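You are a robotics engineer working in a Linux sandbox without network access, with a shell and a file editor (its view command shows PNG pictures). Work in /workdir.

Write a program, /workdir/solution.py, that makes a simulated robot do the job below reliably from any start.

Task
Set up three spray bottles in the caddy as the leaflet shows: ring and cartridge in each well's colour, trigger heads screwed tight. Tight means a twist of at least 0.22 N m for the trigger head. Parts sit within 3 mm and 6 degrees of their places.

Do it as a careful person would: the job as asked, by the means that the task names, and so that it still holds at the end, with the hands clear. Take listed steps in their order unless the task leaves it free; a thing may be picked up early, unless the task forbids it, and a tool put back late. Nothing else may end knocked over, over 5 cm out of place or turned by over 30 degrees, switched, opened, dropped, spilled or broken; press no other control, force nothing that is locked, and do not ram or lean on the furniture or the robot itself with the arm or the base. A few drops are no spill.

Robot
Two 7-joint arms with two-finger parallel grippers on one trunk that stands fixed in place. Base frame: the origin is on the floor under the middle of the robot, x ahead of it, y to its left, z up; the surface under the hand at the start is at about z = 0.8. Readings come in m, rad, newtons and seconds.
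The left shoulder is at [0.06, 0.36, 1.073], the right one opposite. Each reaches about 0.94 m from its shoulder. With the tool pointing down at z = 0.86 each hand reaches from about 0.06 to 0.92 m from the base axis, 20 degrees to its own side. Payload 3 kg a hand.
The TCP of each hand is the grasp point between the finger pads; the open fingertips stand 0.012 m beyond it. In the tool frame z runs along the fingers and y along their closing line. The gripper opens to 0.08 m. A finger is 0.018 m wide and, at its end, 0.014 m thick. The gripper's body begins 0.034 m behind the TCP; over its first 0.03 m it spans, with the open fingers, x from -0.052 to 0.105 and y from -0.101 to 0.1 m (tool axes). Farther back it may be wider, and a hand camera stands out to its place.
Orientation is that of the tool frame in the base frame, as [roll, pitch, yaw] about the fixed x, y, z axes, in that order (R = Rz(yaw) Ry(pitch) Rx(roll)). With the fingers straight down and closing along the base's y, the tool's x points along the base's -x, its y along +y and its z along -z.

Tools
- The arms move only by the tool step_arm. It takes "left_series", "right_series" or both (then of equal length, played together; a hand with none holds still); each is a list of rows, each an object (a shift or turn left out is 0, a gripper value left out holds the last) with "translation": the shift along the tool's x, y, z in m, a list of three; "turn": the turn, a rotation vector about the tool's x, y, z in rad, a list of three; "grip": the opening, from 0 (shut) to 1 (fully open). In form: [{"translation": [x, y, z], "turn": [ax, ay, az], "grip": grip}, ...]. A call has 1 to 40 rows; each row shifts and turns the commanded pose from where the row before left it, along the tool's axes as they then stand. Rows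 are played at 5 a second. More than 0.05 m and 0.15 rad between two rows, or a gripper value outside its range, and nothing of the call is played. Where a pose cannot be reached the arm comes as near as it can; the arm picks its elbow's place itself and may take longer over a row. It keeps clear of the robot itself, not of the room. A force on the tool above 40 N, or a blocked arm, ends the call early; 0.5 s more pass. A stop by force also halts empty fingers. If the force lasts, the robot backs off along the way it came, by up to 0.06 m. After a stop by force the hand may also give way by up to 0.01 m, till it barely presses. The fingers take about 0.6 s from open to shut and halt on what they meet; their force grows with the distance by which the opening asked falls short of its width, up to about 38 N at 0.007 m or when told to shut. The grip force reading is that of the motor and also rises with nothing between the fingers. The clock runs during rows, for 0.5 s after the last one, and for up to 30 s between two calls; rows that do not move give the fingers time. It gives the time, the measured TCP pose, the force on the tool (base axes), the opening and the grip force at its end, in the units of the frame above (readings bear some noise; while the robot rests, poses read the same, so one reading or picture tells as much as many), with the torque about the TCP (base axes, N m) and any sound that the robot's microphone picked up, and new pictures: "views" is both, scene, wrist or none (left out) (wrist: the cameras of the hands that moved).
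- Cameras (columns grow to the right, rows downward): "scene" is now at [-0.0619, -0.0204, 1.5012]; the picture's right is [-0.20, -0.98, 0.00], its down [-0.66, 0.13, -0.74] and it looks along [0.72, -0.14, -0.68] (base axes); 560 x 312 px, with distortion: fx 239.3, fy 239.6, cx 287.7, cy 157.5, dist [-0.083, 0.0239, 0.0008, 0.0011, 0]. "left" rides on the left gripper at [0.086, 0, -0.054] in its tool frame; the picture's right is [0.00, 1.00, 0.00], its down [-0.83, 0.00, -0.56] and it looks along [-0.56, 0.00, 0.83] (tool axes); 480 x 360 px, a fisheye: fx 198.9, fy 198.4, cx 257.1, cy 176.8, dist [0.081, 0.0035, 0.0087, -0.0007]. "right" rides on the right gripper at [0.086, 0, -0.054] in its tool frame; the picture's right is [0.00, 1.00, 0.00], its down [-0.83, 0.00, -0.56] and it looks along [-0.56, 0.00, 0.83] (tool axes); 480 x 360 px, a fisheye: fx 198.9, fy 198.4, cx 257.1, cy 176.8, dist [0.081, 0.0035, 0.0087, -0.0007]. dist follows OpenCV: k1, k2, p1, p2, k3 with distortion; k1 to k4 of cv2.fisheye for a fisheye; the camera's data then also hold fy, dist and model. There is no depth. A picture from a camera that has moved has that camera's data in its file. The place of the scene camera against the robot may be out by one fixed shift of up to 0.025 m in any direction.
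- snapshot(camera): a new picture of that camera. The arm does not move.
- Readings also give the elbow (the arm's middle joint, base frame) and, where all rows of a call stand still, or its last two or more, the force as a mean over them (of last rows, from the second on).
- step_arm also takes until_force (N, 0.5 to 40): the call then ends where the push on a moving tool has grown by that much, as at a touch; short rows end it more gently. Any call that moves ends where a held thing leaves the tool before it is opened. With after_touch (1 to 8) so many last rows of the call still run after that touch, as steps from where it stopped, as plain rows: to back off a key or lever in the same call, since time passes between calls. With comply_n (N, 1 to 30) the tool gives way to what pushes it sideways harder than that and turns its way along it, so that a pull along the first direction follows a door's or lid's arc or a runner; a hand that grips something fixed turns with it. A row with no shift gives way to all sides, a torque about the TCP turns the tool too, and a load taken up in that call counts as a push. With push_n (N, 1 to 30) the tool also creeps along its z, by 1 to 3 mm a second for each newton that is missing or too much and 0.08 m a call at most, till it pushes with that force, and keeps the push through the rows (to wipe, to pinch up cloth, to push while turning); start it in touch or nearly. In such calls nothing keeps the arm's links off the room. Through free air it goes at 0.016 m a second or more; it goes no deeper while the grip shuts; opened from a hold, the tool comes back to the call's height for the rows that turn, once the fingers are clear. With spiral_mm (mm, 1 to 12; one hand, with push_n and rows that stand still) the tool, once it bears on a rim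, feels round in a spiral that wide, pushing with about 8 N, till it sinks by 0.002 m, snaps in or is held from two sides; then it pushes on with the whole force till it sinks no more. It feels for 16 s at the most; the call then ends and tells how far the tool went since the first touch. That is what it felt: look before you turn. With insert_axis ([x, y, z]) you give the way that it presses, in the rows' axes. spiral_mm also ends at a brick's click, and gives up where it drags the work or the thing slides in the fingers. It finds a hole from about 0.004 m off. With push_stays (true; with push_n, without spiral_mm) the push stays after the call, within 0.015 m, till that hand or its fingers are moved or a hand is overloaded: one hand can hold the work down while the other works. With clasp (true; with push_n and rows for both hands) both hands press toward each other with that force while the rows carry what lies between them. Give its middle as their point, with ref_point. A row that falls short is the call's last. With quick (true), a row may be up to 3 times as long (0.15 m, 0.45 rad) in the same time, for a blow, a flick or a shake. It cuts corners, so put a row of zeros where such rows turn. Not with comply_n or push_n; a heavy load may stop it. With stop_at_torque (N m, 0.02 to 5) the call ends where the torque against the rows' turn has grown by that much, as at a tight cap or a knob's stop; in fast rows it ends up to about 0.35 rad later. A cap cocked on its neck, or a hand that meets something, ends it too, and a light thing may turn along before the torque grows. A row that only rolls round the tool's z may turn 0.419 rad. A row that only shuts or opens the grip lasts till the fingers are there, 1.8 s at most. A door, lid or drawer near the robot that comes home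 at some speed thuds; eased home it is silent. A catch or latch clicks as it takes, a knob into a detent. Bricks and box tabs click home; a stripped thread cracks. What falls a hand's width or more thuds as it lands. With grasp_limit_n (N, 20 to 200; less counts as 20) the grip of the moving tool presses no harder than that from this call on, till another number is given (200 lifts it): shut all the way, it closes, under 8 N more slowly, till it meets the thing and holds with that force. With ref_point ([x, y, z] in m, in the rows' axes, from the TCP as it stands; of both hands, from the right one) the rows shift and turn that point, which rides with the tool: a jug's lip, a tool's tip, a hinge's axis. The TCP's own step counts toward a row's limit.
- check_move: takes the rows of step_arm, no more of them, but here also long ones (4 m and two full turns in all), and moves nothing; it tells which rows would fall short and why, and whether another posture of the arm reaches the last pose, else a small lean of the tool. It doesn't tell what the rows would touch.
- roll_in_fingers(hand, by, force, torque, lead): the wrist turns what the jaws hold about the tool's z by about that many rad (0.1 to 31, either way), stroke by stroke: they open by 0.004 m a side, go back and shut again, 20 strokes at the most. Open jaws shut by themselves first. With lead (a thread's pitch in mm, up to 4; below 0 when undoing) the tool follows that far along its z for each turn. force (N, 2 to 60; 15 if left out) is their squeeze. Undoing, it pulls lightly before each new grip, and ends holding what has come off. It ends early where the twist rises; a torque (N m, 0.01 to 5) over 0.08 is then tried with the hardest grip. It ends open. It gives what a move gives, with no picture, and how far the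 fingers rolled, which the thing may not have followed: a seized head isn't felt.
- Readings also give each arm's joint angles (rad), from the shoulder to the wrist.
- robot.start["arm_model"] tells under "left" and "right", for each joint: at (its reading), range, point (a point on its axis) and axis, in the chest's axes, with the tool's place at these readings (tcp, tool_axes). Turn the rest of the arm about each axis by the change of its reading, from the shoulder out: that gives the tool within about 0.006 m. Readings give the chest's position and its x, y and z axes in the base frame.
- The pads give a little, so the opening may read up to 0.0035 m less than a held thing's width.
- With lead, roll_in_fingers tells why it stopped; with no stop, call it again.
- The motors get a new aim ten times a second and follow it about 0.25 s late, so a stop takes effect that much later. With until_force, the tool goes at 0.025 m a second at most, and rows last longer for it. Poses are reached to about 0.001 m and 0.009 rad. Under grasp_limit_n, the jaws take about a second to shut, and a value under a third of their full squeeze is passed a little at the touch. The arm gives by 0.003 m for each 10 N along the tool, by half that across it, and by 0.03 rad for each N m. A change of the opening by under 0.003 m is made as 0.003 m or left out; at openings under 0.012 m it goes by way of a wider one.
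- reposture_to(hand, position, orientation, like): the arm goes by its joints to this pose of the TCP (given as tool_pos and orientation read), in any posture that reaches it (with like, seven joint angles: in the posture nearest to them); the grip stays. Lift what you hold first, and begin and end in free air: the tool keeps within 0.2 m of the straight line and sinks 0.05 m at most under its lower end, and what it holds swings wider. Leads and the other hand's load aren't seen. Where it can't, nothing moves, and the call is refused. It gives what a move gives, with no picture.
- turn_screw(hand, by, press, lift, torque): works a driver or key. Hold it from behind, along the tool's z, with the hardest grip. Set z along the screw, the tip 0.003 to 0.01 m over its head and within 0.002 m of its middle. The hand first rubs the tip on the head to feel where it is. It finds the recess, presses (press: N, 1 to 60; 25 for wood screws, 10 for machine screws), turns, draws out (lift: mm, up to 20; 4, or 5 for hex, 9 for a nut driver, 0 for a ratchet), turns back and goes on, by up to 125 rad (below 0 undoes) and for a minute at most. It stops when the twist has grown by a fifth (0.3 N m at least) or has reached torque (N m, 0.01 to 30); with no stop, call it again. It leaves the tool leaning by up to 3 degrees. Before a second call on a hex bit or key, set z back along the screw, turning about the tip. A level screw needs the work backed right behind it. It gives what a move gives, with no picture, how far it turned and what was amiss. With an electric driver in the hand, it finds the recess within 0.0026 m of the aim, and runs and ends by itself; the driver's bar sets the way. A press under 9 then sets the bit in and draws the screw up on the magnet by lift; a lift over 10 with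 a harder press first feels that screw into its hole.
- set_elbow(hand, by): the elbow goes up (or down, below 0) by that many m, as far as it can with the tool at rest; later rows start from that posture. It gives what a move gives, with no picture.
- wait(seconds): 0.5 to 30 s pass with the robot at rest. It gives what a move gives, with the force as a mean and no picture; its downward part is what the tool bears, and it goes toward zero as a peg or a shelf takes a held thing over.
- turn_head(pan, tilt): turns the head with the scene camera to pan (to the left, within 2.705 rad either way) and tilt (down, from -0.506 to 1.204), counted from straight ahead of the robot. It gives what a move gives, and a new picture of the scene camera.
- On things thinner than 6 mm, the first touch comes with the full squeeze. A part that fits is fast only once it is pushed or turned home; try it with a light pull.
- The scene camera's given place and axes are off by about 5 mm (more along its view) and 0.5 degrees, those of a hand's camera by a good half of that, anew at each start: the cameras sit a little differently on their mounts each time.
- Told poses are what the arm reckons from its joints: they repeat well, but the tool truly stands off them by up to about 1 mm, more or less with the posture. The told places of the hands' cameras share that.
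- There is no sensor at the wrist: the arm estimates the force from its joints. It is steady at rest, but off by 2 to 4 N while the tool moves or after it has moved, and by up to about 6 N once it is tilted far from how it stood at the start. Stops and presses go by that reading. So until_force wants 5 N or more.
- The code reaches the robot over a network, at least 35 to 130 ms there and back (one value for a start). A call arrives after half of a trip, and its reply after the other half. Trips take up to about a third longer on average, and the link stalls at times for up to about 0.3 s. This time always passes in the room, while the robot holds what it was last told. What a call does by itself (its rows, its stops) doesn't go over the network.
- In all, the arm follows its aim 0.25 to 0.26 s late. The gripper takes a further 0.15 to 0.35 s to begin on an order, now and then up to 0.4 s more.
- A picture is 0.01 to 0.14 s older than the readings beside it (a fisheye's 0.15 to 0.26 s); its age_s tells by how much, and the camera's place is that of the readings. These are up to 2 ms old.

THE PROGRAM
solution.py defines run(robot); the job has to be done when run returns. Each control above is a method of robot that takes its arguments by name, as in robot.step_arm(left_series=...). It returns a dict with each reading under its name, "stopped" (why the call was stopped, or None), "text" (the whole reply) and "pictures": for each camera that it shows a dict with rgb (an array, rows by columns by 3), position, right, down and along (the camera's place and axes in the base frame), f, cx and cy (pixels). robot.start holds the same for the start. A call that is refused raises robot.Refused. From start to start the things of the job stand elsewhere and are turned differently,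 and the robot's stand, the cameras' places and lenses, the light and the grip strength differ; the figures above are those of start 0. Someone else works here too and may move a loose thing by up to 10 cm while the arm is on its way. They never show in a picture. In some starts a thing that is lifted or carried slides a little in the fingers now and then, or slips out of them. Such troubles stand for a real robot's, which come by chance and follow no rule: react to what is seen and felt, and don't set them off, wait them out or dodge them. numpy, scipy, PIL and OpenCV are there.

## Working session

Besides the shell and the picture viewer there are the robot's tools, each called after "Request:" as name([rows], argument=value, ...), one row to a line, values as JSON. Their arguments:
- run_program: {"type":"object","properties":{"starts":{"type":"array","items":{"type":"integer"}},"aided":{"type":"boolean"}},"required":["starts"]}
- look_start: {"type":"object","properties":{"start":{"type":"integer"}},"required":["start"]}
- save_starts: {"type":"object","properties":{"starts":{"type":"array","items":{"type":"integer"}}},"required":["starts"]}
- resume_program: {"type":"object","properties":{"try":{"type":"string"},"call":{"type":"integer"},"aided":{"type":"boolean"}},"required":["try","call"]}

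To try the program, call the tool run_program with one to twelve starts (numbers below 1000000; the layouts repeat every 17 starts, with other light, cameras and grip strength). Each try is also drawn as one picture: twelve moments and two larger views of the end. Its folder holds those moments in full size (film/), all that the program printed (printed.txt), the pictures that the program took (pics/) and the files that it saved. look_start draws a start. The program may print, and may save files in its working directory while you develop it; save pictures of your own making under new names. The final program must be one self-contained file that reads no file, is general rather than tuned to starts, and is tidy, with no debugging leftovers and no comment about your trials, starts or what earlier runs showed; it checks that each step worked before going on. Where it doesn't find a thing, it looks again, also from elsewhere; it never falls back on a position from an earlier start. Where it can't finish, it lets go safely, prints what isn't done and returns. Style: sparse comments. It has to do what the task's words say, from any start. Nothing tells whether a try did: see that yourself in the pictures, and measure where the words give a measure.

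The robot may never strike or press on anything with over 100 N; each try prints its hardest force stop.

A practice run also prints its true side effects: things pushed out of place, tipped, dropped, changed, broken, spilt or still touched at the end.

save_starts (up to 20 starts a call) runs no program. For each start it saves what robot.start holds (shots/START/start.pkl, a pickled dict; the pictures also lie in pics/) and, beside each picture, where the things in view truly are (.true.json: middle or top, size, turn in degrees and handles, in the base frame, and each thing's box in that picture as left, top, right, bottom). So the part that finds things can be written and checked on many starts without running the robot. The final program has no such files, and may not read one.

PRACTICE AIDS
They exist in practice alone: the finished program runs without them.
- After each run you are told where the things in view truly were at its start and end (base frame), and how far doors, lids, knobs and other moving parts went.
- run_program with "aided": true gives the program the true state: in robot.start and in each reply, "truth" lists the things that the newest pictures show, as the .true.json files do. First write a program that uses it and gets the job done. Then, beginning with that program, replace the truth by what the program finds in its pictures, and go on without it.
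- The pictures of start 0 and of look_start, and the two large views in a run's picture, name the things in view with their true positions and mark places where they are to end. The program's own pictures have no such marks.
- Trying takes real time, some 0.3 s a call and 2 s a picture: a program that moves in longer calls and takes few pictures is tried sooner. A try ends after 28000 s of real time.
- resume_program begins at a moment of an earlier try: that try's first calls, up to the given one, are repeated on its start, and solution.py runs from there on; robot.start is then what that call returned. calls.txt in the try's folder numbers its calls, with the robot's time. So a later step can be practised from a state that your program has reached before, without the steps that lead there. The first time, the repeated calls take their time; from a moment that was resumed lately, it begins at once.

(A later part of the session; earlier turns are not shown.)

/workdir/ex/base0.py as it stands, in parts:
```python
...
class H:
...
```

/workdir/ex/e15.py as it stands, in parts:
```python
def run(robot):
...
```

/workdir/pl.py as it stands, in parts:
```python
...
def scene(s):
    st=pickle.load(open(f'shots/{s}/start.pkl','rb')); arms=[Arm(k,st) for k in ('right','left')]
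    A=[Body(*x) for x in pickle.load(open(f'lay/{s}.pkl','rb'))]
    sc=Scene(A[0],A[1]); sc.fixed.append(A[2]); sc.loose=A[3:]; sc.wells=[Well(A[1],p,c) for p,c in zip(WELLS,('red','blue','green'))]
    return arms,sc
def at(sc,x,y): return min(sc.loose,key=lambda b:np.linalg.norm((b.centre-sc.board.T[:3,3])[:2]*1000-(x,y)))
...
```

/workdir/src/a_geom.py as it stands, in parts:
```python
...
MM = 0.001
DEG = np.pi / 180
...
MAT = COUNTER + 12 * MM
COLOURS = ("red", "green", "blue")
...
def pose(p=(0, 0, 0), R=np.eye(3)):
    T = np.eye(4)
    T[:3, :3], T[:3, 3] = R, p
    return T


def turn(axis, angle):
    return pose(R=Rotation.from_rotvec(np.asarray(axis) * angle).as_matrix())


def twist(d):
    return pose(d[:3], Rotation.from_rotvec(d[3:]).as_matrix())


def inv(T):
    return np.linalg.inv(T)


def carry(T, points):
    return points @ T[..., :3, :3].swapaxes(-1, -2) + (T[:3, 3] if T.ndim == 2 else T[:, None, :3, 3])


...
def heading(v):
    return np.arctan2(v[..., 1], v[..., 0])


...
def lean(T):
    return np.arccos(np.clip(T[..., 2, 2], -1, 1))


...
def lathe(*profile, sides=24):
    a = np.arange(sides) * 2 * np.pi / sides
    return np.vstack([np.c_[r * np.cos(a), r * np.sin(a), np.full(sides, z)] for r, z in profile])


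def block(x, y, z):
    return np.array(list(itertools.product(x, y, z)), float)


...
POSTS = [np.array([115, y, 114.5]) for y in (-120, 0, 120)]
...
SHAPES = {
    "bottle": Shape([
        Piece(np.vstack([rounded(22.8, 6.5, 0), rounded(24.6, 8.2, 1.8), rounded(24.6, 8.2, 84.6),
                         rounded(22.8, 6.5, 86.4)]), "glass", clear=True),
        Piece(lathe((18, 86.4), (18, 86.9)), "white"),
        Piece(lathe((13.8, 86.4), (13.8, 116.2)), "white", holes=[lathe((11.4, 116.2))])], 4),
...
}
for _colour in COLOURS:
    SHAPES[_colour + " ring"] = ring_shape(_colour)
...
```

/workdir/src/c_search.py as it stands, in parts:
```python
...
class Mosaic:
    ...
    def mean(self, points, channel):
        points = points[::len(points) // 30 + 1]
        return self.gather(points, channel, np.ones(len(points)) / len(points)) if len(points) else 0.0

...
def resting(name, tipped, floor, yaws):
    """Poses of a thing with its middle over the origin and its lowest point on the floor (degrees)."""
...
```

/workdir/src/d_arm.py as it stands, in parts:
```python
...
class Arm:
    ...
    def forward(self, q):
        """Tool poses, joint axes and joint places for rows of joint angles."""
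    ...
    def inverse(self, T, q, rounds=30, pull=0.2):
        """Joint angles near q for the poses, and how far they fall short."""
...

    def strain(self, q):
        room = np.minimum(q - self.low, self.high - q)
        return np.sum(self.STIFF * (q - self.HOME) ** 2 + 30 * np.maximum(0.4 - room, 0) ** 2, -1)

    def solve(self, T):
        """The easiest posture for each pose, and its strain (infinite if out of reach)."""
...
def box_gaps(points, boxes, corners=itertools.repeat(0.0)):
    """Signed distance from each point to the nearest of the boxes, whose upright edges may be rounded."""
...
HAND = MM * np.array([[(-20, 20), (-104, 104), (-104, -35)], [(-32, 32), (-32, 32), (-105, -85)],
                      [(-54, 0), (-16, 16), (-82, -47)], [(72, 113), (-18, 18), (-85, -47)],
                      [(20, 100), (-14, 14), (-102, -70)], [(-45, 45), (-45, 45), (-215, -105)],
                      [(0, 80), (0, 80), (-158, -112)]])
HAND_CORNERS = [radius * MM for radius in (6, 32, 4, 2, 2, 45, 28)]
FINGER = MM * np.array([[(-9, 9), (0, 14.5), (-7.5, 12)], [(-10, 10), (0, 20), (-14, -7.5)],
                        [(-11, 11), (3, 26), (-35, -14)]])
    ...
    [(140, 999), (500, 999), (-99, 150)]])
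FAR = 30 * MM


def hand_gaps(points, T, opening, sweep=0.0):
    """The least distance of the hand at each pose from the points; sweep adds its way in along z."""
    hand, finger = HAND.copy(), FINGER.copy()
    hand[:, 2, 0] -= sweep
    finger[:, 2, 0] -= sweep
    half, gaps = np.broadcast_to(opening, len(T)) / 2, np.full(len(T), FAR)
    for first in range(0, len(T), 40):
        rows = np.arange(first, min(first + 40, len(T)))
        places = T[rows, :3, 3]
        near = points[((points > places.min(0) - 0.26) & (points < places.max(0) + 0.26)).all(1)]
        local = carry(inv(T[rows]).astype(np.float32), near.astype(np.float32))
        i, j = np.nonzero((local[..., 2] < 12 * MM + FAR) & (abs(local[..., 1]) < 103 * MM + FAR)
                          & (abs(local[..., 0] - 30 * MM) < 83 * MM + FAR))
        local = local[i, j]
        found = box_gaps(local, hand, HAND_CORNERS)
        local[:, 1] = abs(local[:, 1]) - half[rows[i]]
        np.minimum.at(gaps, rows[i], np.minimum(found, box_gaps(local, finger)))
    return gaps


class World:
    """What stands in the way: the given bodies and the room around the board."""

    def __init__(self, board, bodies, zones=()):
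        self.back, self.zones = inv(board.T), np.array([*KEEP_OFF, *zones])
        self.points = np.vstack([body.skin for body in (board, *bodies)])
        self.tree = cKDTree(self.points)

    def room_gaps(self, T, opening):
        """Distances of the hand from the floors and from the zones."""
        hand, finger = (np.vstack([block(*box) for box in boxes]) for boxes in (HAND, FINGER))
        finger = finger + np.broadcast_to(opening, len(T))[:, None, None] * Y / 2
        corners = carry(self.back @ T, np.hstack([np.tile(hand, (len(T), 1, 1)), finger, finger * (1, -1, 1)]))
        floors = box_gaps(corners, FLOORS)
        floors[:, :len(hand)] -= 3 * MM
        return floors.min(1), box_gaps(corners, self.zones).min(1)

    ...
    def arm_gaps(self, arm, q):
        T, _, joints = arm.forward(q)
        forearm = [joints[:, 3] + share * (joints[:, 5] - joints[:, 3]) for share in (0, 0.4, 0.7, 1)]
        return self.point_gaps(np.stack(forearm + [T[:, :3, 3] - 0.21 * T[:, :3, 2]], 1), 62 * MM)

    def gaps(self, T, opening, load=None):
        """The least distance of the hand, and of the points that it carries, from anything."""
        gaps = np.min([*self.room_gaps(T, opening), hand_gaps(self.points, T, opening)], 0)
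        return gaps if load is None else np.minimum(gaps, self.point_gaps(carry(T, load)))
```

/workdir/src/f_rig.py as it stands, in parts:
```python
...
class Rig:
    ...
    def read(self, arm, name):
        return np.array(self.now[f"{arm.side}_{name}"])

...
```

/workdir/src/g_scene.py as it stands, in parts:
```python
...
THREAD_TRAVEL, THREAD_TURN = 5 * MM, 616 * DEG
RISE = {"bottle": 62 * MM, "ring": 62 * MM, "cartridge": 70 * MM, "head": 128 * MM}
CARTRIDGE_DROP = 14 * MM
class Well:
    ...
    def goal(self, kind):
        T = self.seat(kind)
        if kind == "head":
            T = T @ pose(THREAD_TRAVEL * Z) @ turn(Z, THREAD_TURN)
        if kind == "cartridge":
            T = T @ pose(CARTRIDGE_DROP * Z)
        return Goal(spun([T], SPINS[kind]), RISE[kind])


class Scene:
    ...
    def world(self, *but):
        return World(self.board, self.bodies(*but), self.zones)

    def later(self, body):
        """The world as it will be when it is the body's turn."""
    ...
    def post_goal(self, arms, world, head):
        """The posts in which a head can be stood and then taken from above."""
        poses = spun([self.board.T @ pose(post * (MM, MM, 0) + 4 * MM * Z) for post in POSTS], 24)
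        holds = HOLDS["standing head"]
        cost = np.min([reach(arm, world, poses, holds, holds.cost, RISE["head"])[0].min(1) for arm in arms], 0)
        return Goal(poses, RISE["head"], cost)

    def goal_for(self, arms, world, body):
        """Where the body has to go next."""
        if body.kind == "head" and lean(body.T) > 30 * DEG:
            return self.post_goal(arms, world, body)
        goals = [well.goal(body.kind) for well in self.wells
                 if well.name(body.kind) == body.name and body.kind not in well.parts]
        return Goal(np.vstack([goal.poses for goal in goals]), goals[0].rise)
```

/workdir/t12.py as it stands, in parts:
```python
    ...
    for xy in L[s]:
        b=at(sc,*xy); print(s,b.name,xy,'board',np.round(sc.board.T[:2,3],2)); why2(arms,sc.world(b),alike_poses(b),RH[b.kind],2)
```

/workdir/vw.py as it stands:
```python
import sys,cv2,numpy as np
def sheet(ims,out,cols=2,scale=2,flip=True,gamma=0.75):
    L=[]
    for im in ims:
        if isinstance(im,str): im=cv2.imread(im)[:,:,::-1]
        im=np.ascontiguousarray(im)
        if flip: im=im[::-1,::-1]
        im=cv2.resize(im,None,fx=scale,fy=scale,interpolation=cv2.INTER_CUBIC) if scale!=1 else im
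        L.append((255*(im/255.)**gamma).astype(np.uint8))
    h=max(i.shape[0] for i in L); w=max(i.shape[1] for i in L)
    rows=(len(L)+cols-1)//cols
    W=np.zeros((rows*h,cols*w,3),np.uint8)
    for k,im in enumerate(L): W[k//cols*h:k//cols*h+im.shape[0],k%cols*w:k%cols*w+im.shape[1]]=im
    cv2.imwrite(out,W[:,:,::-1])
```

```bash
cd /workdir && export OMP_NUM_THREADS=1 && sed -i 's/^L={.*/L={0:[(100,-56),(153,223)],3:[(171,-15)],11:[(169,-143),(187,-56)]}/; s/RH\[b.kind\],2)/RH[b.kind],5)/' t12.py && python t12.py 0 3 11
```

```text
0 head (100, -56) board [ 0.72 -0.13]
   all: best 20.9 wrist 0.894 tube8 r0 s-34 b5
   long12.5 r-12 s0 b0 zone 71 gap -1.6 (3.4) z [-0.02 -0.03 -1.  ] wr 0.755  r 0.5 arm 30
   long12.5 r-12 s-2 b0 zone 69 gap -3.9 (3.4) z [-0.02 -0.03 -1.  ] wr 0.756  r 0.5 arm 30
   long12.5 r-12 s2 b5 zone 74 gap 2.2 (2.2) z [-0.02 -0.03 -1.  ] wr 0.753  r inf arm 30
   long12.5 r-12 s2 b0 zone 72 gap 2.0 (2.0) z [-0.02 -0.03 -1.  ] wr 0.753  r inf arm 30
   long12.5 r-12 s2 b0 zone 72 gap 0.6 (2.0) z [-0.02 -0.03 -1.  ] wr 0.753  r 0.5 arm 30
0 head (153, 223) board [ 0.72 -0.13]
   all: best 7.2 wrist 0.853 tube48 r0 s0 b0
   tube66 r0 s17 b0 zone 10 gap 4.8 (4.8) z [ 0.23 -0.13 -0.96] wr 0.802  r inf arm -45 l inf arm 30
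   tube66 r0 s17 b5 zone 14 gap 4.8 (4.8) z [ 0.23 -0.13 -0.96] wr 0.801  r inf arm -127 l 3.9 arm 30
   tube66 r0 s34 b5 zone 6 gap 2.8 (2.8) z [ 0.46 -0.17 -0.87] wr 0.765  r inf arm 30 l 0.9 arm 23
   tube66 r0 s17 b5 zone 15 gap 2.1 (2.1) z [ 0.26  0.08 -0.96] wr 0.808  r inf arm -112 l inf arm 30
   tube48 r0 s34 b5 zone 8 gap 2.0 (2.0) z [ 0.52  0.24 -0.82] wr 0.778  r inf arm -19 l 1.1 arm 30
3 blue ring (171, -15) board [ 0.67 -0.23]
   all: best 9.0 wrist 0.830 out r-12 s-7 b6
   out r-12 s-14 b6 zone 24 gap 3.7 (3.7) z [ 0.01  0.21 -0.98] wr 0.786  r 1.2 arm 30
   out r-12 s-14 b6 zone 24 gap 3.7 (3.7) z [ 0.01  0.21 -0.98] wr 0.786  r 0.7 arm 30
   out r12 s14 b6 zone 24 gap 3.7 (3.7) z [ 0.01  0.21 -0.98] wr 0.786  r 0.7 arm 30
   out r12 s14 b6 zone 24 gap 3.7 (3.7) z [ 0.01  0.21 -0.98] wr 0.786  r 1.2 arm 30
   out r-12 s-7 b3 zone 17 gap -0.5 (-0.5) z [ 0.01  0.21 -0.98] wr 0.787  r 1.3 arm 30
11 red ring (169, -143) board [ 0.72 -0.23]
   all: best 25.4 wrist 0.844 out r12 s14 b6
   out r-12 s0 b6 zone 35 gap 3.4 (3.4) z [ 0.17  0.21 -0.96] wr 0.799  r 2.8 arm 30
   out r12 s-7 b6 zone 36 gap 3.4 (3.4) z [ 0.17  0.21 -0.96] wr 0.798  r 2.6 arm 30
   out r12 s-7 b6 zone 36 gap 3.4 (3.4) z [ 0.17  0.21 -0.96] wr 0.798  r 1.7 arm 30
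   out r-12 s14 b6 zone 37 gap 3.4 (3.4) z [ 0.17  0.21 -0.96] wr 0.797  r 1.6 arm 30
   out r12 s0 b6 zone 35 gap 3.4 (3.4) z [ 0.17  0.21 -0.96] wr 0.799  r 2.8 arm 30
11 green cartridge (187, -56) board [ 0.72 -0.23]
   all: best 17.1 wrist 0.839 c10 r-12 s0 b7
   c22 r0 s0 b7 zone 11 gap 11.4 (13.1) z [ 0.19 -0.01 -0.98] wr 0.808  r inf arm 8
   c22 r0 s0 b7 zone 11 gap 11.4 (13.1) z [ 0.19 -0.01 -0.98] wr 0.808  r inf arm 8
   c22 r12 s0 b7 zone 13 gap 10.0 (10.0) z [ 0.18 -0.06 -0.98] wr 0.810  r inf arm -5
   c22 r-12 s0 b7 zone 13 gap 10.0 (10.0) z [ 0.18 -0.06 -0.98] wr 0.810  r inf arm -5
   c22 r12 s0 b7 zone 10 gap 10.0 (12.3) z [ 0.18  0.05 -0.98] wr 0.808  r inf arm 12
```

```bash
cd /workdir && cat mk.py mk2.py; cat > src/e_plan.py <<'E'


# ---------------------------------------------------------------- ways to hold a part

HOVER = 70 * MM
SPINS = {"bottle": 4, "ring": 24, "cartridge": 24, "head": 1}


class Holds:
    """Tool poses in a part's frame, before and after the jaws have centred the part.

    The hand comes to an exact hold along its own z, to a rough one from straight above.
    """

    def __init__(self, T, shut, width, opening, cost, rough):
        self.T, self.shut, self.width, self.opening, self.cost, self.rough = T, shut, width, opening, cost, rough


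def exact_holds(name, rows):
    """From rows of spin, height, tilt, flip, how far the TCP stays back, width, opening and cost."""
    spin, height, tilt, flip, back, width, opening, cost = np.transpose(rows)
    T = turn(Z, spin * DEG) @ shift(Z, height * MM) @ turn(Y, tilt * DEG + np.pi) @ turn(Z, flip * np.pi)
    T = T @ shift(-Z, back * MM)
    fits = hand_gaps(SHAPES[name].skin, T, opening * MM, HOVER) > 1.4 * MM
    return Holds(T[fits], T[fits], width[fits] * MM, opening[fits] * MM, cost[fits], False)


def ring_height(tilt):
    return 2 + 12 * np.cos(tilt * DEG) + 9 * abs(np.sin(tilt * DEG))


HOLDS = {
    "bottle": exact_holds("bottle", [
        (0, height, tilt, 0, 0, 49, 66, abs(tilt) / 25 + cost) for tilt in range(-135, 136, 15)
        for height, cost in ((84.5, 0), (77, -0.2), (62, 0), (40, 0), (18, 1))]),
    "ring": exact_holds("red ring", [
        (0, ring_height(tilt) + more, tilt, 0, 0, 44, 58, abs(tilt) / 15 + more)
        for tilt in range(-45, 46, 15) for more in (0, 2.5)]),
    "cartridge": exact_holds("red cartridge", [
        (0, 47.5, tilt, 0, back, 28, 42, abs(tilt) / 25 + back / 2) for tilt in range(-90, 91, 15) for back in (0, 6)]
        + [(0, 25, tilt, 0, 0, 20.5, 38, 4) for tilt in range(-135, 136, 15)]),
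    "head": exact_holds("head", [
        (spin, 104, tilt, flip, back, 36, 45, abs(spin % 180 - 90) / 12 + abs(tilt - 75) / 15 + back / 2)
        for spin in (60, 75, 90, 105, 120, 240, 255, 270, 285, 300) for tilt in range(45, 150, 10)
        for flip in (0, 1) for back in (0, 5)]),
    "standing head": exact_holds("head", [(0, 149, 0, flip, 0, 21, 44, 6 - 6 * flip) for flip in (0, 1)]),
}
# Where else a part can be pinched: offset from its axis (lengthwise only), heights, width, depth of the pads, spins.
PINCHES = {
    "bottle": [(0, (15, 84), 49, 9, 4), (0, (100, 110), 27.6, 9, 360)],
    "ring": [(0, (5, 5), 44, 13, 360)],
    "cartridge": [(0, (47.5, 47.5), 28, 8, 360), (0, (10, 34), 20.5, 8, 360)],
    "head": [(0, (10, 84), 4, 6, 360), (0, (103, 105), 36, 8, 360), (12.5, (124.3, 124.3), 59, 12, 2)],
}


def pinched(pinch, genes):
    """Rough holds at a pinch, from rows of numbers between 0 and 1."""
    offset, (low, high), width, depth, spins = pinch
    spin, height, tilt, flip, roll, aside, back, play = genes.T
    roll, play = (roll - 0.5) * 40 * DEG, 6 + 10 * play
    aside = (2 * aside - 1) ** 3 * (80 - width - play) / 2
    back = back * (depth - width / 2 * abs(np.sin(roll)))
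    T = turn(Z, np.floor(spin * spins) * 2 * np.pi / spins) @ shift(Z, (low + (high - low) * height) * MM)
    T = T @ shift(X, offset * MM) @ turn(X, np.pi / 2 * bool(offset))
    T = T @ turn(Y, 2 * np.pi * tilt) @ turn(Z, np.round(flip) * np.pi)
    cost = abs(roll) / (8 * DEG) + abs(aside) / 5 + back / 6 + (high - low) * (1 - height) / 50
    return Holds(T @ turn(X, roll) @ shift(Y, aside * MM) @ shift(-Z, back * MM), T @ shift(-Z, back * MM),
                 np.full(len(T), width * MM), (width + play + 2 * abs(aside)) * MM, cost, True)


def rough_holds(arms, world, body):
    """Searches for holds that keep clear of everything around the body."""
    def merit(holds):
        T = body.T @ holds.T
        floors, zones = world.room_gaps(T, holds.opening)
        spare = np.max([arm.spare_reach(T) for arm in arms], 0)
        gaps = np.min([np.where(floors > 1.5 * MM, FAR, 3 * floors - 3 * MM), zones, spare, -0.1 * T[:, 2, 2] - 0.04], 0)
        live = np.flatnonzero(gaps > -25 * MM)
        for points, allowed in ((world.points, 0), (skin, 2 * MM)):
            gaps[live] = np.minimum(gaps[live], hand_gaps(points, T[live], holds.opening[live]) + allowed)
        return np.where(gaps > -25 * MM, -tight(gaps, -np.inf) - holds.cost, 1e5 * gaps)

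    random, skin, found = np.random.default_rng(0), body.skin, []
    for pinch, flip in itertools.product(PINCHES[body.kind], (0.0, 1.0)):
        genes = random.random((1200, 8))
        for spread in (0.12, 0.07, 0.04, 0.02, 0):
            genes[:, 3] = flip
            best = genes[np.argsort(-merit(pinched(pinch, genes)))[:12]]
            genes = np.vstack([best] + [best + spread * random.normal(size=best.shape) * (0.3, 1, 0.3, 0, 2, 2, 2, 2)
                                        for _ in range(10)])
            genes[:, 4:], genes[:, 1] = np.clip(genes[:, 4:], 0, 1), np.clip(genes[:, 1], 0, 1)
        holds = pinched(pinch, best)
        fits = hand_gaps(skin, body.T @ holds.T, holds.opening) > 1 * MM
        found.append([column[fits] for column in (holds.T, holds.shut, holds.width, holds.opening, holds.cost)])
    return Holds(*(np.concatenate(column) for column in zip(*found)), True)


def holds_for(body):
    return HOLDS["standing head" if body.kind == "head" and lean(body.T) < 30 * DEG else body.kind]


# ---------------------------------------------------------------- planning

def spun(poses, count):
    return (np.array(poses)[:, None] @ turn(Z, np.arange(count) * 2 * np.pi / count)).reshape(-1, 4, 4)


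def alike_poses(body):
    """The poses that look the same as the body's; round parts start with their y axis level."""
    T = body.T
    if SPINS[body.kind] > 4 and lean(T) > 3 * DEG:
        T = T @ turn(Z, heading(T[2, :3]))
    return spun([T], SPINS[body.kind])


def tight(gaps, least):
    """The cost of small gaps; infinite below the least."""
    return np.where(gaps > least, (np.maximum(13 * MM - gaps, 0) / (4 * MM)) ** 2, np.inf)


def reach(arm, world, poses, holds, base, rise=0.0, most=120):
    """Costs and postures for the part in each pose (rows) with each hold (columns).

    With a rise, the part is in the hand and comes down from that far above.
    """
    cost = np.array(np.broadcast_to(base, (len(poses), len(holds.T))), float)
    postures = np.zeros(cost.shape + (7,))
    p, h = np.nonzero(np.isfinite(cost))
    T, total = poses[p] @ (holds.shut if rise else holds.T)[h], cost[p, h]

    def keep(chosen):
        nonlocal p, h, T, total
        p, h, T, total = p[chosen], h[chosen], T[chosen], total[chosen]
        return len(p)

    def cheapest(count):
        order = np.argsort(total + 3 * np.random.default_rng(0).random(len(p)))
        return keep(order[np.isfinite(total[order])][:count])

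    cost[:] = np.inf
    total += np.where(T[:, 2, 2] < 0.2, tight(arm.spare_reach(T), 0), np.inf)
    if not cheapest(30 * most):
        return cost, postures
    floors, zones = world.room_gaps(T, holds.opening[h])
    total += np.where(floors > 1 * MM, tight(zones, 1 * MM), np.inf)
    if not cheapest(8 * most):
        return cost, postures
    gaps = hand_gaps(world.points, T, holds.opening[h], 0 if holds.rough else HOVER)
    for share in (0.3, 0.6, 1) if rise else ():
        tilted = np.flatnonzero((gaps > 1 * MM) & (T[:, 2, 2] > -0.999))
        above = shift(Z, share * rise) @ T[tilted]
        gaps[tilted] = np.minimum(gaps[tilted], hand_gaps(world.points, above, holds.width[h[tilted]]))
    total += tight(gaps, 1 * MM if holds.rough else 2.5 * MM)
    if not cheapest(most):
        return cost, postures
    q, strain = arm.solve(T)
    for end in [shift(Z, HOVER) @ T if holds.rough else T @ shift(-Z, HOVER)] + [shift(Z, rise) @ T] * bool(rise):
        strain[arm.inverse(end, q, 6)[1] > 1 * MM] = np.inf
    cost[p, h], postures[p, h] = total + strain + tight(world.arm_gaps(arm, q), 0), q
    return cost, postures


class Goal:
    """Poses at which a part may be put, and their costs. It enters the place at `mouth` above them."""

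    def __init__(self, poses, mouth, cost=0.0):
        self.poses, self.mouth, self.cost = np.array(poses), mouth, np.zeros(len(poses)) + cost
        self.rise = mouth + 28 * MM


class Plan:
    def __init__(self, cost, arm, holds, h, pick, q_pick, goal, g, q_place):
        self.cost, self.arm, self.pick, self.q_pick = cost, arm, pick, q_pick
        self.goal, self.place, self.q_place = goal, goal.poses[g], q_place
        self.hold, self.shut, self.width, self.opening = holds.T[h], holds.shut[h], holds.width[h], holds.opening[h]


def plan_move(arms, world, body, goal, holds=None):
    """The best way for one arm to take the body straight to the goal, or None."""
    holds, plans = holds or holds_for(body), []
    poses = body.T[None] if holds.rough else alike_poses(body)
    for arm in arms if len(holds.T) else ():
        pick, q_pick = reach(arm, world, poses, holds, holds.cost)
        place, q_place = reach(arm, world, goal.poses, holds, pick.min(0) + goal.cost[:, None], goal.rise)
        g, h = np.unravel_index(place.argmin(), place.shape)
        p = pick[:, h].argmin()
        if np.isfinite(place[g, h]):
            plans.append(Plan(place[g, h], arm, holds, h, poses[p], q_pick[p, h], goal, g, q_place[g, h]))
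    return min(plans, key=lambda plan: plan.cost, default=None)


def onward(arms, world, body, stops, goal):
    """The cost of taking the body from each of the stops on to the goal."""
    holds, count, costs = holds_for(body.at(stops[0])), SPINS[body.kind], []
    for arm in arms:
        place = reach(arm, world, goal.poses, holds, holds.cost + goal.cost[:, None], goal.rise)[0].min(0)
        pick = reach(arm, world, spun(stops, count), holds, place, most=300)[0]
        costs.append(pick.reshape(len(stops), -1).min(1))
    return np.min(costs, 0)


def free_spots(board, points, count):
    """Places on the mat with the most room around them."""
    spots = carry(board.T, block(np.arange(-0.11, 0.1, 0.02), np.arange(-0.33, 0.34, 0.02), [0]))
    room = np.minimum(cKDTree(points[:, :2]).query(spots[:, :2])[0], 0.11)
    merit = room - 0.05 * np.linalg.norm(spots[:, :2] - board.T[:2, 3] + (0.1, 0), axis=1)
    chosen = []
    for _ in range(count):
        chosen.append(spots[merit.argmax()] * (1, 1, 0))
        merit[np.linalg.norm(spots[:, :2] - chosen[-1][:2], axis=1) < 0.05] = -np.inf
    return chosen


def layby(arms, board, world, later, body, goal, avoid):
    """A goal of places on the mat from which the body can go on to the given goal in the later world."""
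    attitudes = [] if body.kind == "head" else resting(body.name, 0, MAT, (0, 30, 60) if body.kind == "bottle" else [0])
    if body.kind in LYING and lean(body.T) > 60 * DEG:
        lying = resting(body.name, LYING[body.kind], MAT, range(0, 360, 20))
        attitudes += [T for T in lying if body.kind != "head" or T[2, 1] * body.T[2, 1] >= 0]
    taken = np.vstack([world.points, later.points, avoid])
    stops = np.array([pose(spot) @ T for spot in free_spots(board, taken, 8) for T in attitudes])
    skins = carry(stops, body.shape.skin[::3])
    room = cKDTree(taken).query(skins, distance_upper_bound=FAR)[0].min(1)
    inside = (abs(carry(inv(board.T), skins)[..., :2]) < (0.152, 0.385)).mean((1, 2)) > 0.97
    stops, room = stops[(room > 14 * MM) & inside], room[(room > 14 * MM) & inside]
    if not len(stops):
        return None
    cost = np.minimum(onward(arms, later, body, stops, goal), 60) + 3 * (lean(stops) > 0.1) + tight(room / 2, 0)
    return Goal(spun(stops, SPINS[body.kind]), 10 * MM, np.repeat(cost, SPINS[body.kind]))


def way_out(arm, world, T, opening, load=None):
    """Poses through which the hand gets from T into the open, and the least gap on the way."""
    around = [(r * np.cos(a), r * np.sin(a), 55 * MM) for r in (6 * MM, 14 * MM, 35 * MM) for a in np.arange(8) * np.pi / 4]
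    firsts = np.array([-HOVER * T[:3, 2], HOVER * Z] + around)
    steps = np.hstack([firsts[:, None] * np.linspace(0, 1, 7)[1:, None], firsts[:, None] + np.outer((1, 2, 3, 4), 0.02 * Z)])
    poses = shift(steps.reshape(-1, 3), 1) @ T
    gaps = np.minimum(world.gaps(poses, opening, load), arm.spare_reach(poses) + 5 * MM).reshape(steps.shape[:2])
    ends = 5 + np.where(gaps[:, 5:].max(1) > 18 * MM, (gaps[:, 5:] > 18 * MM).argmax(1), gaps[:, 5:].argmax(1))
    gaps = np.where(np.arange(gaps.shape[1]) <= ends[:, None], np.minimum(gaps, 8 * MM), 8 * MM)
    merit = gaps.min(1) + gaps.mean(1)
    merit[:2] += (0.5 * MM, 1 * MM) if load is not None else (1.5 * MM, 0.5 * MM)
    best = merit.argmax()
    return [pose(steps[best, k]) @ T for k in sorted({5, ends[best]})], gaps[best].min()


def route(arm, world, begin, end, opening, load):
    """Postures through which the arm gets from one posture to another, raised as far as needed."""
    ends, best = arm.forward(np.array([begin, end]))[0], (-np.inf, None)
    for level, back in ((0, 0), (1.0, 0), (1.07, 0), (1.14, 0), (1.22, 0), (1.14, 0.12), (1.25, 0.15)):
        raised = ends.copy()
        raised[:, 2, 3] = np.maximum(raised[:, 2, 3], level)
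        raised[:, 0, 3] -= back
        vias = arm.inverse(raised, np.array([begin, end]), 10, 0)[0]
        stops = [begin, *vias[np.linalg.norm(raised - ends, axis=(1, 2)) > 10 * MM], end]
        q = np.vstack([np.linspace(a, b, int(abs(b - a).max() / 0.04) + 2) for a, b in zip(stops, stops[1:])])
        T = arm.forward(q)[0]
        gaps = np.minimum(world.gaps(T, opening, load), world.arm_gaps(arm, q) + 10 * MM)
        wanted = np.minimum(*(gaps[k] + 0.15 * np.linalg.norm(T[:, :3, 3] - T[k, :3, 3], axis=1) for k in (0, -1)))
        spare = np.min(gaps - np.minimum(wanted - 0.2 * abs(wanted), 22 * MM))
        if spare >= 0:
            return stops[1:]
        best = max(best, (spare, stops[1:]), key=lambda pair: pair[0])
    return best[1] if best[0] > -12 * MM else None
E
python - <<'E'
p='/workdir/src/a_geom.py'; s=open(p).read()
s=s.replace('''def turn(axis, angle):
    return pose(R=Rotation.from_rotvec(np.asarray(axis) * angle).as_matrix())
''','''def turn(axis, angle):
    """A turn about the axis, or a stack of them for a row of angles."""
    T = np.tile(np.eye(4), np.shape(angle) + (1, 1))
    T[..., :3, :3] = Rotation.from_rotvec(np.multiply.outer(angle, axis)).as_matrix()
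    return T


def shift(axis, distance):
    steps = np.multiply.outer(distance, axis)
    T = np.tile(np.eye(4), steps.shape[:-1] + (1, 1))
    T[..., :3, 3] = steps
    return T
''')
s=s.replace('''for _colour in COLOURS:''','''SHAPES["board"].skin = MM * np.vstack([lathe(*((14, z) for z in np.linspace(4, 114.5, 15)), (7, 114.5), sides=14)
                                       + post * (1, 1, 0) for post in POSTS])
for _colour in COLOURS:''')
open(p,'w').write(s)
p='/workdir/src/d_arm.py'; s=open(p).read()
s=s.replace('''    def strain(self, q):''','''    def spare_reach(self, T):
        """How much farther the wrist could get from the shoulder with the tool at each pose."""
        local = carry(inv(T), self.shoulder[None])[:, 0]
        return 0.714 - np.hypot(np.hypot(local[:, 0], local[:, 1]) - 0.088, local[:, 2] + 0.21)

    def strain(self, q):''')
open(p,'w').write(s)
p='/workdir/src/g_scene.py'; s=open(p).read()
s=s.replace('''RISE = {"bottle": 62 * MM, "ring": 62 * MM, "cartridge": 70 * MM, "head": 128 * MM}''','''MOUTH = {"bottle": 37 * MM, "ring": 30 * MM, "cartridge": 32 * MM, "head": 105 * MM, "post": 110.5 * MM}''')
s=s.replace('Goal(spun([T], SPINS[kind]), RISE[kind])','Goal(spun([T], SPINS[kind]), MOUTH[kind])').replace('holds.cost, RISE["head"])','holds.cost, MOUTH["post"])').replace('Goal(poses, RISE["head"], cost)','Goal(poses, MOUTH["post"], cost)').replace('goals[0].rise','goals[0].mouth')
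open(p,'w').write(s)
E
cat > t11.py <<'E'
from pl import *
if __name__=='__main__':
  for s in map(int,sys.argv[1:]):
    arms,sc=scene(s)
    for b in sc.loose:
        w=sc.world(b); H=holds_for(b); c=min(reach(a,w,alike_poses(b),H,H.cost)[0].min() for a in arms)
        if c<12: continue
        P=(b.centre-sc.board.T[:3,3])*1000; t=time.time(); H=rough_holds(arms,w,b); t=time.time()-t
        C=np.min([reach(a,w,b.T[None],H,H.cost)[0].min(0) for a in arms],0); i=C.argmin()
        T=b.T@H.T[i]; way,g=way_out(arms[0] if T[1,3]<.1 else arms[1],sc.world(),T,H.opening[i])
        print(s,b.name,np.round(P[:2]),f'{c:.0f} -> {C[i]:.0f} n{np.isfinite(C).sum()} w{H.width[i]*1000:.0f} o{H.opening[i]*1000:.0f} z{H.T[i,2,3]*1000:.0f} tilt {180-lean(T)/DEG:.0f} gap {hand_gaps(w.points,T[None],H.opening[i])[0]*1000:.1f} way {g*1000:.1f}',[np.round((x-T)[:3,3]*1000).astype(int).tolist() for x in way],f'{t:.1f}s',flush=True)
E
time sh both.sh t11.py
```

```text
# fitted bodies of every layout -> /tmp/lay.pkl
from dims import *
def tb(th): return [(from_truth(t)[0],t) for t in th if any(k in t['name'] for k in ('square bottle','trigger head','code ring','cartridge'))]
for s in map(int,sys.argv[1:]):
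    V,M,th=load(s); c,b=truth_bodies(th); t0=time.time()
    fit([c,b],V,FLAT,COARSE,mounts=list(M.values()))
    T=tb(th); F=search([x.name for x,t in T],V,[c,b],b); o=f'{s}:'; A=list(F)
    for x,t in T:
        L=[f for f in F if f.name==x.name and np.linalg.norm(f.centre-x.centre)<.03]
        n=x.name[:1]+x.kind[:1].upper()
        if not L: o+=f' {n} MISS'; continue
        f=L[0]; F.remove(f); d=(f.centre-x.centre)*1000; dt=lean(f.T)/DEG-t['tilt']
        o+=f' {f.score:.2f}'+(f'[{n} {np.round(d).astype(int)} t{dt:.0f}]' if np.linalg.norm(d)>4.5 or abs(dt)>4 else '')
    import tr; l=([t for t in tr.things(s) if 'leaflet' in t['name']] or [dict(centre=b.T[:3,3]+(0,.65,0),yaw=-90)])[0]; l=Body('leaflet',pose(np.r_[l['centre'][:2],COUNTER])@turn(Z,(l['yaw']+90)*DEG))
    pickle.dump([(x.name,x.T) for x in [b,c,l]+A],open(f'lay/{s}.pkl','wb'))
    print(o,'FALSE',[(f.name,round(f.score,2)) for f in F],round(time.time()-t0),flush=True)
from dims import *
for s in (14,12,7):
    V,M,th=load(s); c,b=truth_bodies(th); fit([c,b],V,FLAT,COARSE,mounts=list(M.values()))
    A=[Body(*x) for x in pickle.load(open(f'lay/{s}.pkl','rb'))]
    if s==7: A=[a for a in A if a.name!='green cartridge']
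    for t in th:
        if not any(k in t['name'] for k in ('square bottle','trigger head','code ring','cartridge')): continue
        n=from_truth(t)[0].name
        if any(a.name==n and np.linalg.norm(a.centre-t['centre'])<.02 for a in A): continue
        L=[]
        for yaw in range(0,360,10):
            for sp in ((-90,90) if n=='head' else (0,)):
                x=Body(n,pose(t['centre'])@turn(Z,yaw*DEG)@turn(Y,t['tilt']*DEG)@turn(Z,sp*DEG)@pose(-SHAPES[n].centre)); x.score=support(x,nearest_views(x,V),[c,b]); L.append(x)
        L=sorted(L,key=lambda x:-x.score)[:6]
        for x in L: settle(x,V,[c,b])
        x=max(L,key=lambda x:x.score); print(s,n,x.score,x.centre-t['centre'],lean(x.T)/DEG,t['tilt'],x.T[:3,2],x.skin[:,2].min()); A.append(x)
    pickle.dump([(x.name,x.T) for x in A],open(f'lay/{s}.pkl','wb'))
for k,h in HOLDS.items(): print(k,len(h.T))
print(resting('head',101,MAT,[0])[0]); print({k:(len(s.skin),len(s.point)) for k,s in SHAPES.items()})
1 head [ 93. -33.] inf -> 7 n32 w4 o55 z78 tilt 10 gap 7.8 way 7.0 [[-11, -6, 69]] 8.6s
1 bottle [-10. 414.] inf -> 1 n48 w28 o43 z111 tilt 25 gap 11.9 way 7.5 [[-21, -21, 63]] 9.1s
14 head [154. -96.] inf -> 4 n44 w36 o42 z104 tilt 14 gap 8.0 way 3.6 [[16, 5, 68]] 5.3s
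9 head [ 123. -190.] inf -> 1 n48 w4 o20 z66 tilt 2 gap 20.2 way 8.0 [[-3, 0, 70]] 5.3s
12 head [150.  49.] inf -> 4 n27 w4 o18 z48 tilt 16 gap 8.4 way 7.2 [[-19, 0, 67]] 5.9s
0 head [100. -56.] inf -> 7 n12 w59 o69 z124 tilt 11 gap 4.5 way 3.3 [[-1, 13, 69], [-1, 13, 89]] 7.5s
0 head [-139. -140.] inf -> 1 n72 w4 o20 z71 tilt 19 gap 22.9 way 8.0 [[1, -23, 66]] 5.9s
0 head [153. 223.] inf -> 11 n18 w4 o45 z72 tilt 19 gap 4.5 way -82.6 [[-25, -25, 55]] 9.2s
2 head [153. -35.] inf -> 7 n7 w4 o11 z11 tilt 5 gap 6.0 way 4.4 [[-5, -4, 70]] 7.4s
3 blue ring [171. -15.] inf -> inf n0 w44 o62 z12 tilt 10 gap -4.3 way -1.5 [[0, -35, 55]] 2.6s
5 red ring [103. -60.] inf -> 7 n19 w44 o55 z17 tilt 4 gap 4.4 way 5.0 [[4, -2, 70], [4, -2, 130]] 2.5s
5 head [-137. -154.] 12 -> 1 n72 w4 o21 z71 tilt 12 gap 28.2 way 8.0 [[9, -11, 68]] 7.6s
6 head [162. -83.] inf -> 3 n39 w4 o20 z25 tilt 5 gap 10.5 way 7.8 [[-5, -4, 70]] 5.9s
8 head [-142.  158.] inf -> 1 n66 w4 o20 z69 tilt 11 gap 13.0 way 8.0 [[-8, -10, 69]] 7.5s
8 head [ 75. 155.] inf -> 3 n60 w4 o11 z45 tilt 14 gap 8.3 way 4.9 [[-11, -12, 68]] 9.6s
10 head [-142.  112.] 12 -> 1 n72 w4 o20 z72 tilt 4 gap 15.3 way 8.0 [[1, -5, 70]] 7.7s
11 head [51. -6.] inf -> 1 n36 w4 o20 z54 tilt 3 gap 13.0 way 8.0 [[-2, 4, 70]] 8.4s
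11 red ring [ 169. -143.] inf -> inf n0 w44 o54 z14 tilt 10 gap 0.2 way 1.9 [[0, 0, 70]] 1.5s
11 green cartridge [187. -56.] inf -> 6 n48 w20 o36 z29 tilt 20 gap 6.2 way 6.3 [[0, 0, 70]] 3.0s
13 head [99. 70.] inf -> 5 n48 w59 o70 z124 tilt 9 gap 6.0 way 3.6 [[-3, 10, 69], [-3, 10, 89]] 7.3s
15 head [ 149. -123.] inf -> 5 n49 w4 o13 z44 tilt 15 gap 5.9 way 4.8 [[4, 4, 55], [4, 4, 75]] 8.4s
15 head [146. -23.] inf -> 8 n46 w4 o15 z19 tilt 9 gap 5.1 way 5.4 [[-1, 11, 69]] 6.8s
16 head [ 63. -85.] inf -> 3 n27 w59 o69 z124 tilt 8 gap 9.5 way 2.9 [[-8, -6, 69]] 8.5s
real	2m11.323s
user	4m13.153s
sys	0m4.222s
```

```bash
cd /workdir && export OMP_NUM_THREADS=1 && python - <<'E'
p='/workdir/src/e_plan.py'; s=open(p).read()
a=s.index('# Where else a part'); b=s.index('def pinched')
s=s[:a]+'''# Where else a part can be pinched: pose off its axis, range of heights, width, depth of the pads, spins.
PINCHES = {
    "bottle": [(pose(), (15, 84), 49, 9, 4), (pose(), (100, 110), 27.6, 9, 360)],
    "ring": [(pose(), (5, 5), 44, 13, 360), (shift(Y, 18.2 * MM), (6, 6), 7.4, 12, 360)],
    "cartridge": [(pose(), (47.5, 47.5), 28, 8, 360), (pose(), (10, 34), 20.5, 8, 360)],
    "head": [(pose(), (10, 84), 4, 6, 360), (pose(), (103, 105), 36, 8, 360),
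             (shift(X, 12.5 * MM) @ turn(X, np.pi / 2), (124.3, 124.3), 59, 12, 2)],
}


'''+s[b:]
s=s.replace('''    T = T @ shift(X, offset * MM) @ turn(X, np.pi / 2 * bool(offset))
    T = T @ turn(Y,''','''    T = T @ offset @ turn(Y,''').replace("(roll - 0.5) * 40 * DEG","(roll - 0.5) * 60 * DEG")
open(p,'w').write(s)
E
cat > t12.py <<'E'
from pl import *
import cProfile,pstats
for s,xy in ((3,(171,-15)),(11,(169,-143))):
    arms,sc=scene(s); b=at(sc,*xy); w=sc.world(b); H=rough_holds(arms,w,b); T=b.T@H.T
    g=hand_gaps(w.points,T,H.opening); f,z=w.room_gaps(T,H.opening); r=arms[0].spare_reach(T); o=hand_gaps(b.skin,T,H.opening)
    print(s,'tilt',lean(b.T)/DEG,b.T[:3,2])
    for i in range(0,len(T),12): print(f'w{H.width[i]*1000:.0f} o{H.opening[i]*1000:.0f} cost {H.cost[i]:.1f} gap {g[i]*1000:.1f} floor {f[i]*1000:.1f} zone {z[i]*1000:.1f} reach {r[i]*1000:.1f} own {o[i]*1000:.1f}',T[i,:3,2],T[i,:3,0])
arms,sc=scene(1); b=at(sc,93,-33); w=sc.world(b)
cProfile.run('rough_holds(arms,w,b)','/tmp/p'); pstats.Stats('/tmp/p').sort_stats('tottime').print_stats(6)
E
python t12.py | cut -c1-170
```

```text
3 tilt 23.469994911570616 [0.3983 0.0036 0.9173]
w44 o50 cost 1.7 gap -4.8 floor -0.6 zone 5.4 reach -1.9 own 2.3 [-0.081   0.144  -0.9863] [-0.9966 -0.0248  0.0782]
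w44 o53 cost 2.4 gap -3.6 floor 0.6 zone 4.7 reach -3.5 own 3.4 [-0.0894  0.1603 -0.983 ] [ 0.996   0.0083 -0.0892]
w7 o24 cost 4.9 gap 5.8 floor 3.1 zone 11.5 reach 22.0 own 1.5 [-0.0522  0.4261 -0.9032] [-0.0839  0.8993  0.4292]
11 tilt 25.64744989173365 [0.4326 0.0134 0.9015]
w44 o56 cost 2.8 gap -0.7 floor 1.2 zone 42.1 reach 0.5 own 3.7 [ 0.1357  0.0979 -0.9859] [-0.9894 -0.0384 -0.14  ]
w44 o58 cost 2.4 gap -0.4 floor 3.8 zone 35.2 reach -0.3 own 5.8 [ 0.1284  0.0816 -0.9884] [0.9781 0.1542 0.1398]
Mon Dec 28 13:30:12 2026    /tmp/p

         43722 function calls in 6.005 seconds

   Ordered by: internal time
   List reduced from 123 to 6 due to restriction <6>

   ncalls  tottime  percall  cumtime  percall filename:lineno(function)
     5120    1.495    0.000    1.495    0.000 /workdir/src/d_arm.py:76(beyond)
    10240    1.314    0.000    1.314    0.000 /workdir/src/d_arm.py:71(<genexpr>)
      220    1.077    0.005    1.077    0.005 {method 'at' of 'numpy.ufunc' objects}
      311    0.646    0.002    0.647    0.002 /workdir/src/a_geom.py:49(carry)
       66    0.624    0.009    4.970    0.075 /workdir/src/d_arm.py:98(hand_gaps)
      500    0.327    0.001    3.166    0.006 /workdir/src/d_arm.py:67(box_gaps)
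```

```bash
cd /workdir && export OMP_NUM_THREADS=1 && python - <<'E'
p='/workdir/src/d_arm.py'; s=open(p).read()
a=s.index('def hand_gaps'); b=s.index('class World')
s=s[:a]+'''def hand_gaps(points, T, opening, sweep=0.0, far=14 * MM):
    """The least distance of the hand at each pose from the points; sweep adds its way in along z."""
    hand, finger = HAND.copy(), FINGER.copy()
    hand[:, 2, 0] -= sweep
    finger[:, 2, 0] -= sweep
    half, gaps = np.broadcast_to(opening, len(T)) / 2, np.full(len(T), far)
    for first in range(0, len(T), 24):
        rows = np.arange(first, min(first + 24, len(T)))
        middles = T[rows, :3, 3] - 0.08 * T[rows, :3, 2]
        near = points[((points > middles.min(0) - 0.16) & (points < middles.max(0) + 0.16)).all(1)]
        back = inv(T[rows]).astype(np.float32)
        x, y, z = (back[:, :3, :3] @ near.T.astype(np.float32) + back[:, :3, 3:]).swapaxes(0, 1)
        pad = abs(y) - half[rows, None].astype(np.float32)
        by_hand = (z < far - 35 * MM) & (abs(y) < 104 * MM + far) & (abs(x - 30 * MM) < 84 * MM + far)
        by_finger = (z < far + 12 * MM) & (abs(x) < 11 * MM + far) & (abs(pad - 13 * MM) < 13 * MM + far)
        for close, across, boxes, corners in ((by_hand, y, hand, HAND_CORNERS), (by_finger, pad, finger, (0, 0, 0))):
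            counts = close.sum(1)
            if counts.any():
                found = box_gaps(np.array([x[close], across[close], z[close]]).T, boxes, corners)
                hit = rows[counts > 0]
                gaps[hit] = np.minimum(gaps[hit], np.minimum.reduceat(found, (counts.cumsum() - counts)[counts > 0]))
    return gaps


'''+s[b:]
s=s.replace("hand_gaps(self.points, T, opening)]","hand_gaps(self.points, T, opening, far=FAR)]").replace("FAR = 30 * MM","FAR = 25 * MM")
s=s.replace("corners = carry(self.back @ T, np.hstack([np.tile(hand, (len(T), 1, 1)), finger, finger * (1, -1, 1)]))","corners = np.hstack([np.tile(hand, (len(T), 1, 1)), finger, finger * (1, -1, 1)])\n        corners = carry(self.back @ T, corners).astype(np.float32)")
open(p,'w').write(s)
p='/workdir/src/e_plan.py'; s=open(p).read()
a=s.index('        gaps = np.min([np.where(floors'); b=s.index('    random, skin')
s=s[:a]+'''        gaps = np.min([touchy(floors), zones, spare, -0.1 * T[:, 2, 2] - 0.04], 0)
        live = np.flatnonzero(gaps > -25 * MM)
        gaps[live] = np.minimum(gaps[live], touchy(hand_gaps(skin, T[live], holds.opening[live], far=4 * MM)))
        live = np.flatnonzero(gaps > -25 * MM)
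        gaps[live] = np.minimum(gaps[live], hand_gaps(world.points, T[live], holds.opening[live]))
        return np.where(gaps > -25 * MM, -tight(gaps, -np.inf) - holds.cost, 1e5 * gaps)

    def touchy(gaps):
        return np.interp(gaps, MM * np.array([-99, 1.5, 4]), MM * np.array([-300, 1.5, 14]))

'''+s[b:]
s=s.replace("holds.opening) > 1 * MM\n        found","holds.opening) > 0.8 * MM\n        found")
open(p,'w').write(s)
E
python t12.py | cut -c1-170
```

```text
3 tilt 23.469994911570616 [0.3983 0.0036 0.9173]
w44 o50 cost 1.7 gap -4.8 floor -0.6 zone 5.4 reach -1.9 own 2.3 [-0.081   0.144  -0.9863] [-0.9966 -0.0248  0.0782]
w44 o53 cost 2.4 gap -3.6 floor 0.6 zone 4.7 reach -3.5 own 3.4 [-0.0894  0.1603 -0.983 ] [ 0.996   0.0083 -0.0892]
w7 o39 cost 3.4 gap 4.8 floor 1.2 zone 9.2 reach 9.0 own 1.0 [-0.0044  0.1154 -0.9933] [0.9654 0.2596 0.0258]
11 tilt 25.64744989173365 [0.4326 0.0134 0.9015]
w44 o56 cost 2.8 gap -0.7 floor 1.2 zone 42.1 reach 0.5 own 3.7 [ 0.1357  0.0979 -0.9859] [-0.9894 -0.0384 -0.14  ]
w44 o58 cost 2.4 gap -0.4 floor 3.8 zone 35.2 reach -0.3 own 5.8 [ 0.1284  0.0816 -0.9884] [0.9781 0.1542 0.1398]
w7 o22 cost 3.8 gap -1.7 floor 0.8 zone 28.8 reach -3.9 own 2.1 [ 0.0384  0.0152 -0.9991] [ 0.2104 -0.9776 -0.0068]
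Mon Dec 28 13:30:52 2026    /tmp/p

         60766 function calls in 2.745 seconds

   Ordered by: internal time
   List reduced from 134 to 6 due to restriction <6>

   ncalls  tottime  percall  cumtime  percall filename:lineno(function)
       66    0.936    0.014    1.922    0.029 /workdir/src/d_arm.py:98(hand_gaps)
     6812    0.497    0.000    0.497    0.000 /workdir/src/d_arm.py:76(beyond)
    13624    0.406    0.000    0.406    0.000 /workdir/src/d_arm.py:71(<genexpr>)
     2465    0.187    0.000    0.187    0.000 {method 'reduce' of 'numpy.ufunc' objects}
      686    0.162    0.000    1.088    0.002 /workdir/src/d_arm.py:67(box_gaps)
     1819    0.085    0.000    0.085    0.000 {built-in method builtins.abs}
```

```bash
cd /workdir && export OMP_NUM_THREADS=1 && cat > t12.py <<'E'
from pl import *
import dev
src=open('src/e_plan.py').read()
a=src.index('def rough_holds'); b=src.index('def holds_for')
exec(src[a:b].replace('1200','20000').replace('(0.12, 0.07, 0.04, 0.02, 0)','(.12,.1,.07,.05,.04,.03,.02,.02,.01,0)').replace(':12]',':80]'))
for s,xy in ((11,(169,-143)),):
    arms,sc=scene(s); b=at(sc,*xy); w=sc.world(b); H=rough_holds(arms,w,b); T=b.T@H.T
    g=hand_gaps(w.points,T,H.opening); f,z=w.room_gaps(T,H.opening); r=arms[0].spare_reach(T); o=hand_gaps(b.skin,T,H.opening)
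    print(s,'tilt',lean(b.T)/DEG,b.T[:3,2],b.T[:3,3]-sc.board.T[:3,3])
    for i in range(0,len(T),40): print(f'w{H.width[i]*1000:.0f} o{H.opening[i]*1000:.0f} cost {H.cost[i]:.1f} gap {g[i]*1000:.1f} floor {f[i]*1000:.1f} zone {z[i]*1000:.1f} reach {r[i]*1000:.1f} own {o[i]*1000:.1f}',T[i,:3,2],T[i,:3,0],(T[i,:3,3]-sc.board.T[:3,3])*1000)
E
python t12.py | cut -c1-200
```

```text
11 tilt 25.64744989173365 [0.4326 0.0134 0.9015] [ 0.1663 -0.1428 -0.0016]
w44 o55 cost 2.9 gap 1.0 floor 1.6 zone 38.8 reach 1.1 own 4.8 [ 0.148   0.1963 -0.9693] [-0.9875 -0.0239 -0.1556] [ 167.1653 -144.4603   11.3015]
w44 o58 cost 2.4 gap 0.1 floor 2.8 zone 40.8 reach 1.2 own 6.5 [ 0.1369  0.064  -0.9885] [-0.9851 -0.0963 -0.1427] [ 166.7887 -144.2349   15.3549]
w44 o60 cost 2.4 gap 0.6 floor 2.6 zone 39.0 reach 0.6 own 7.9 [ 0.1362  0.0988 -0.9858] [0.9861 0.0817 0.1444] [ 166.8821 -144.0831   14.3467]
w44 o62 cost 3.1 gap 0.6 floor 3.0 zone 39.1 reach 0.8 own 5.1 [ 0.1395  0.0939 -0.9858] [-0.9857 -0.0816 -0.1473] [ 167.1629 -147.6142   14.1944]
w7 o25 cost 5.1 gap 1.0 floor 2.7 zone 29.4 reach 1.0 own 1.3 [ 0.0668  0.2386 -0.9688] [-0.0189 -0.9705 -0.2403] [ 151.1301 -145.9473   18.1335]
w7 o23 cost 4.7 gap 0.9 floor 1.6 zone 26.5 reach 0.5 own 1.1 [ 0.0731  0.2761 -0.9583] [-0.0581 -0.9581 -0.2804] [ 152.084  -145.6064   17.0552]
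w7 o26 cost 5.1 gap 1.2 floor 2.2 zone 28.6 reach 1.3 own 1.6 [ 0.0672  0.247  -0.9667] [0.0233 0.9682 0.249 ] [ 150.7461 -145.8744   17.6704]
w7 o24 cost 5.3 gap 0.8 floor 5.1 zone 32.3 reach 0.7 own 1.6 [ 0.0668  0.2291 -0.9711] [0.0139 0.973  0.2305] [ 151.6914 -146.459    20.5226]
```

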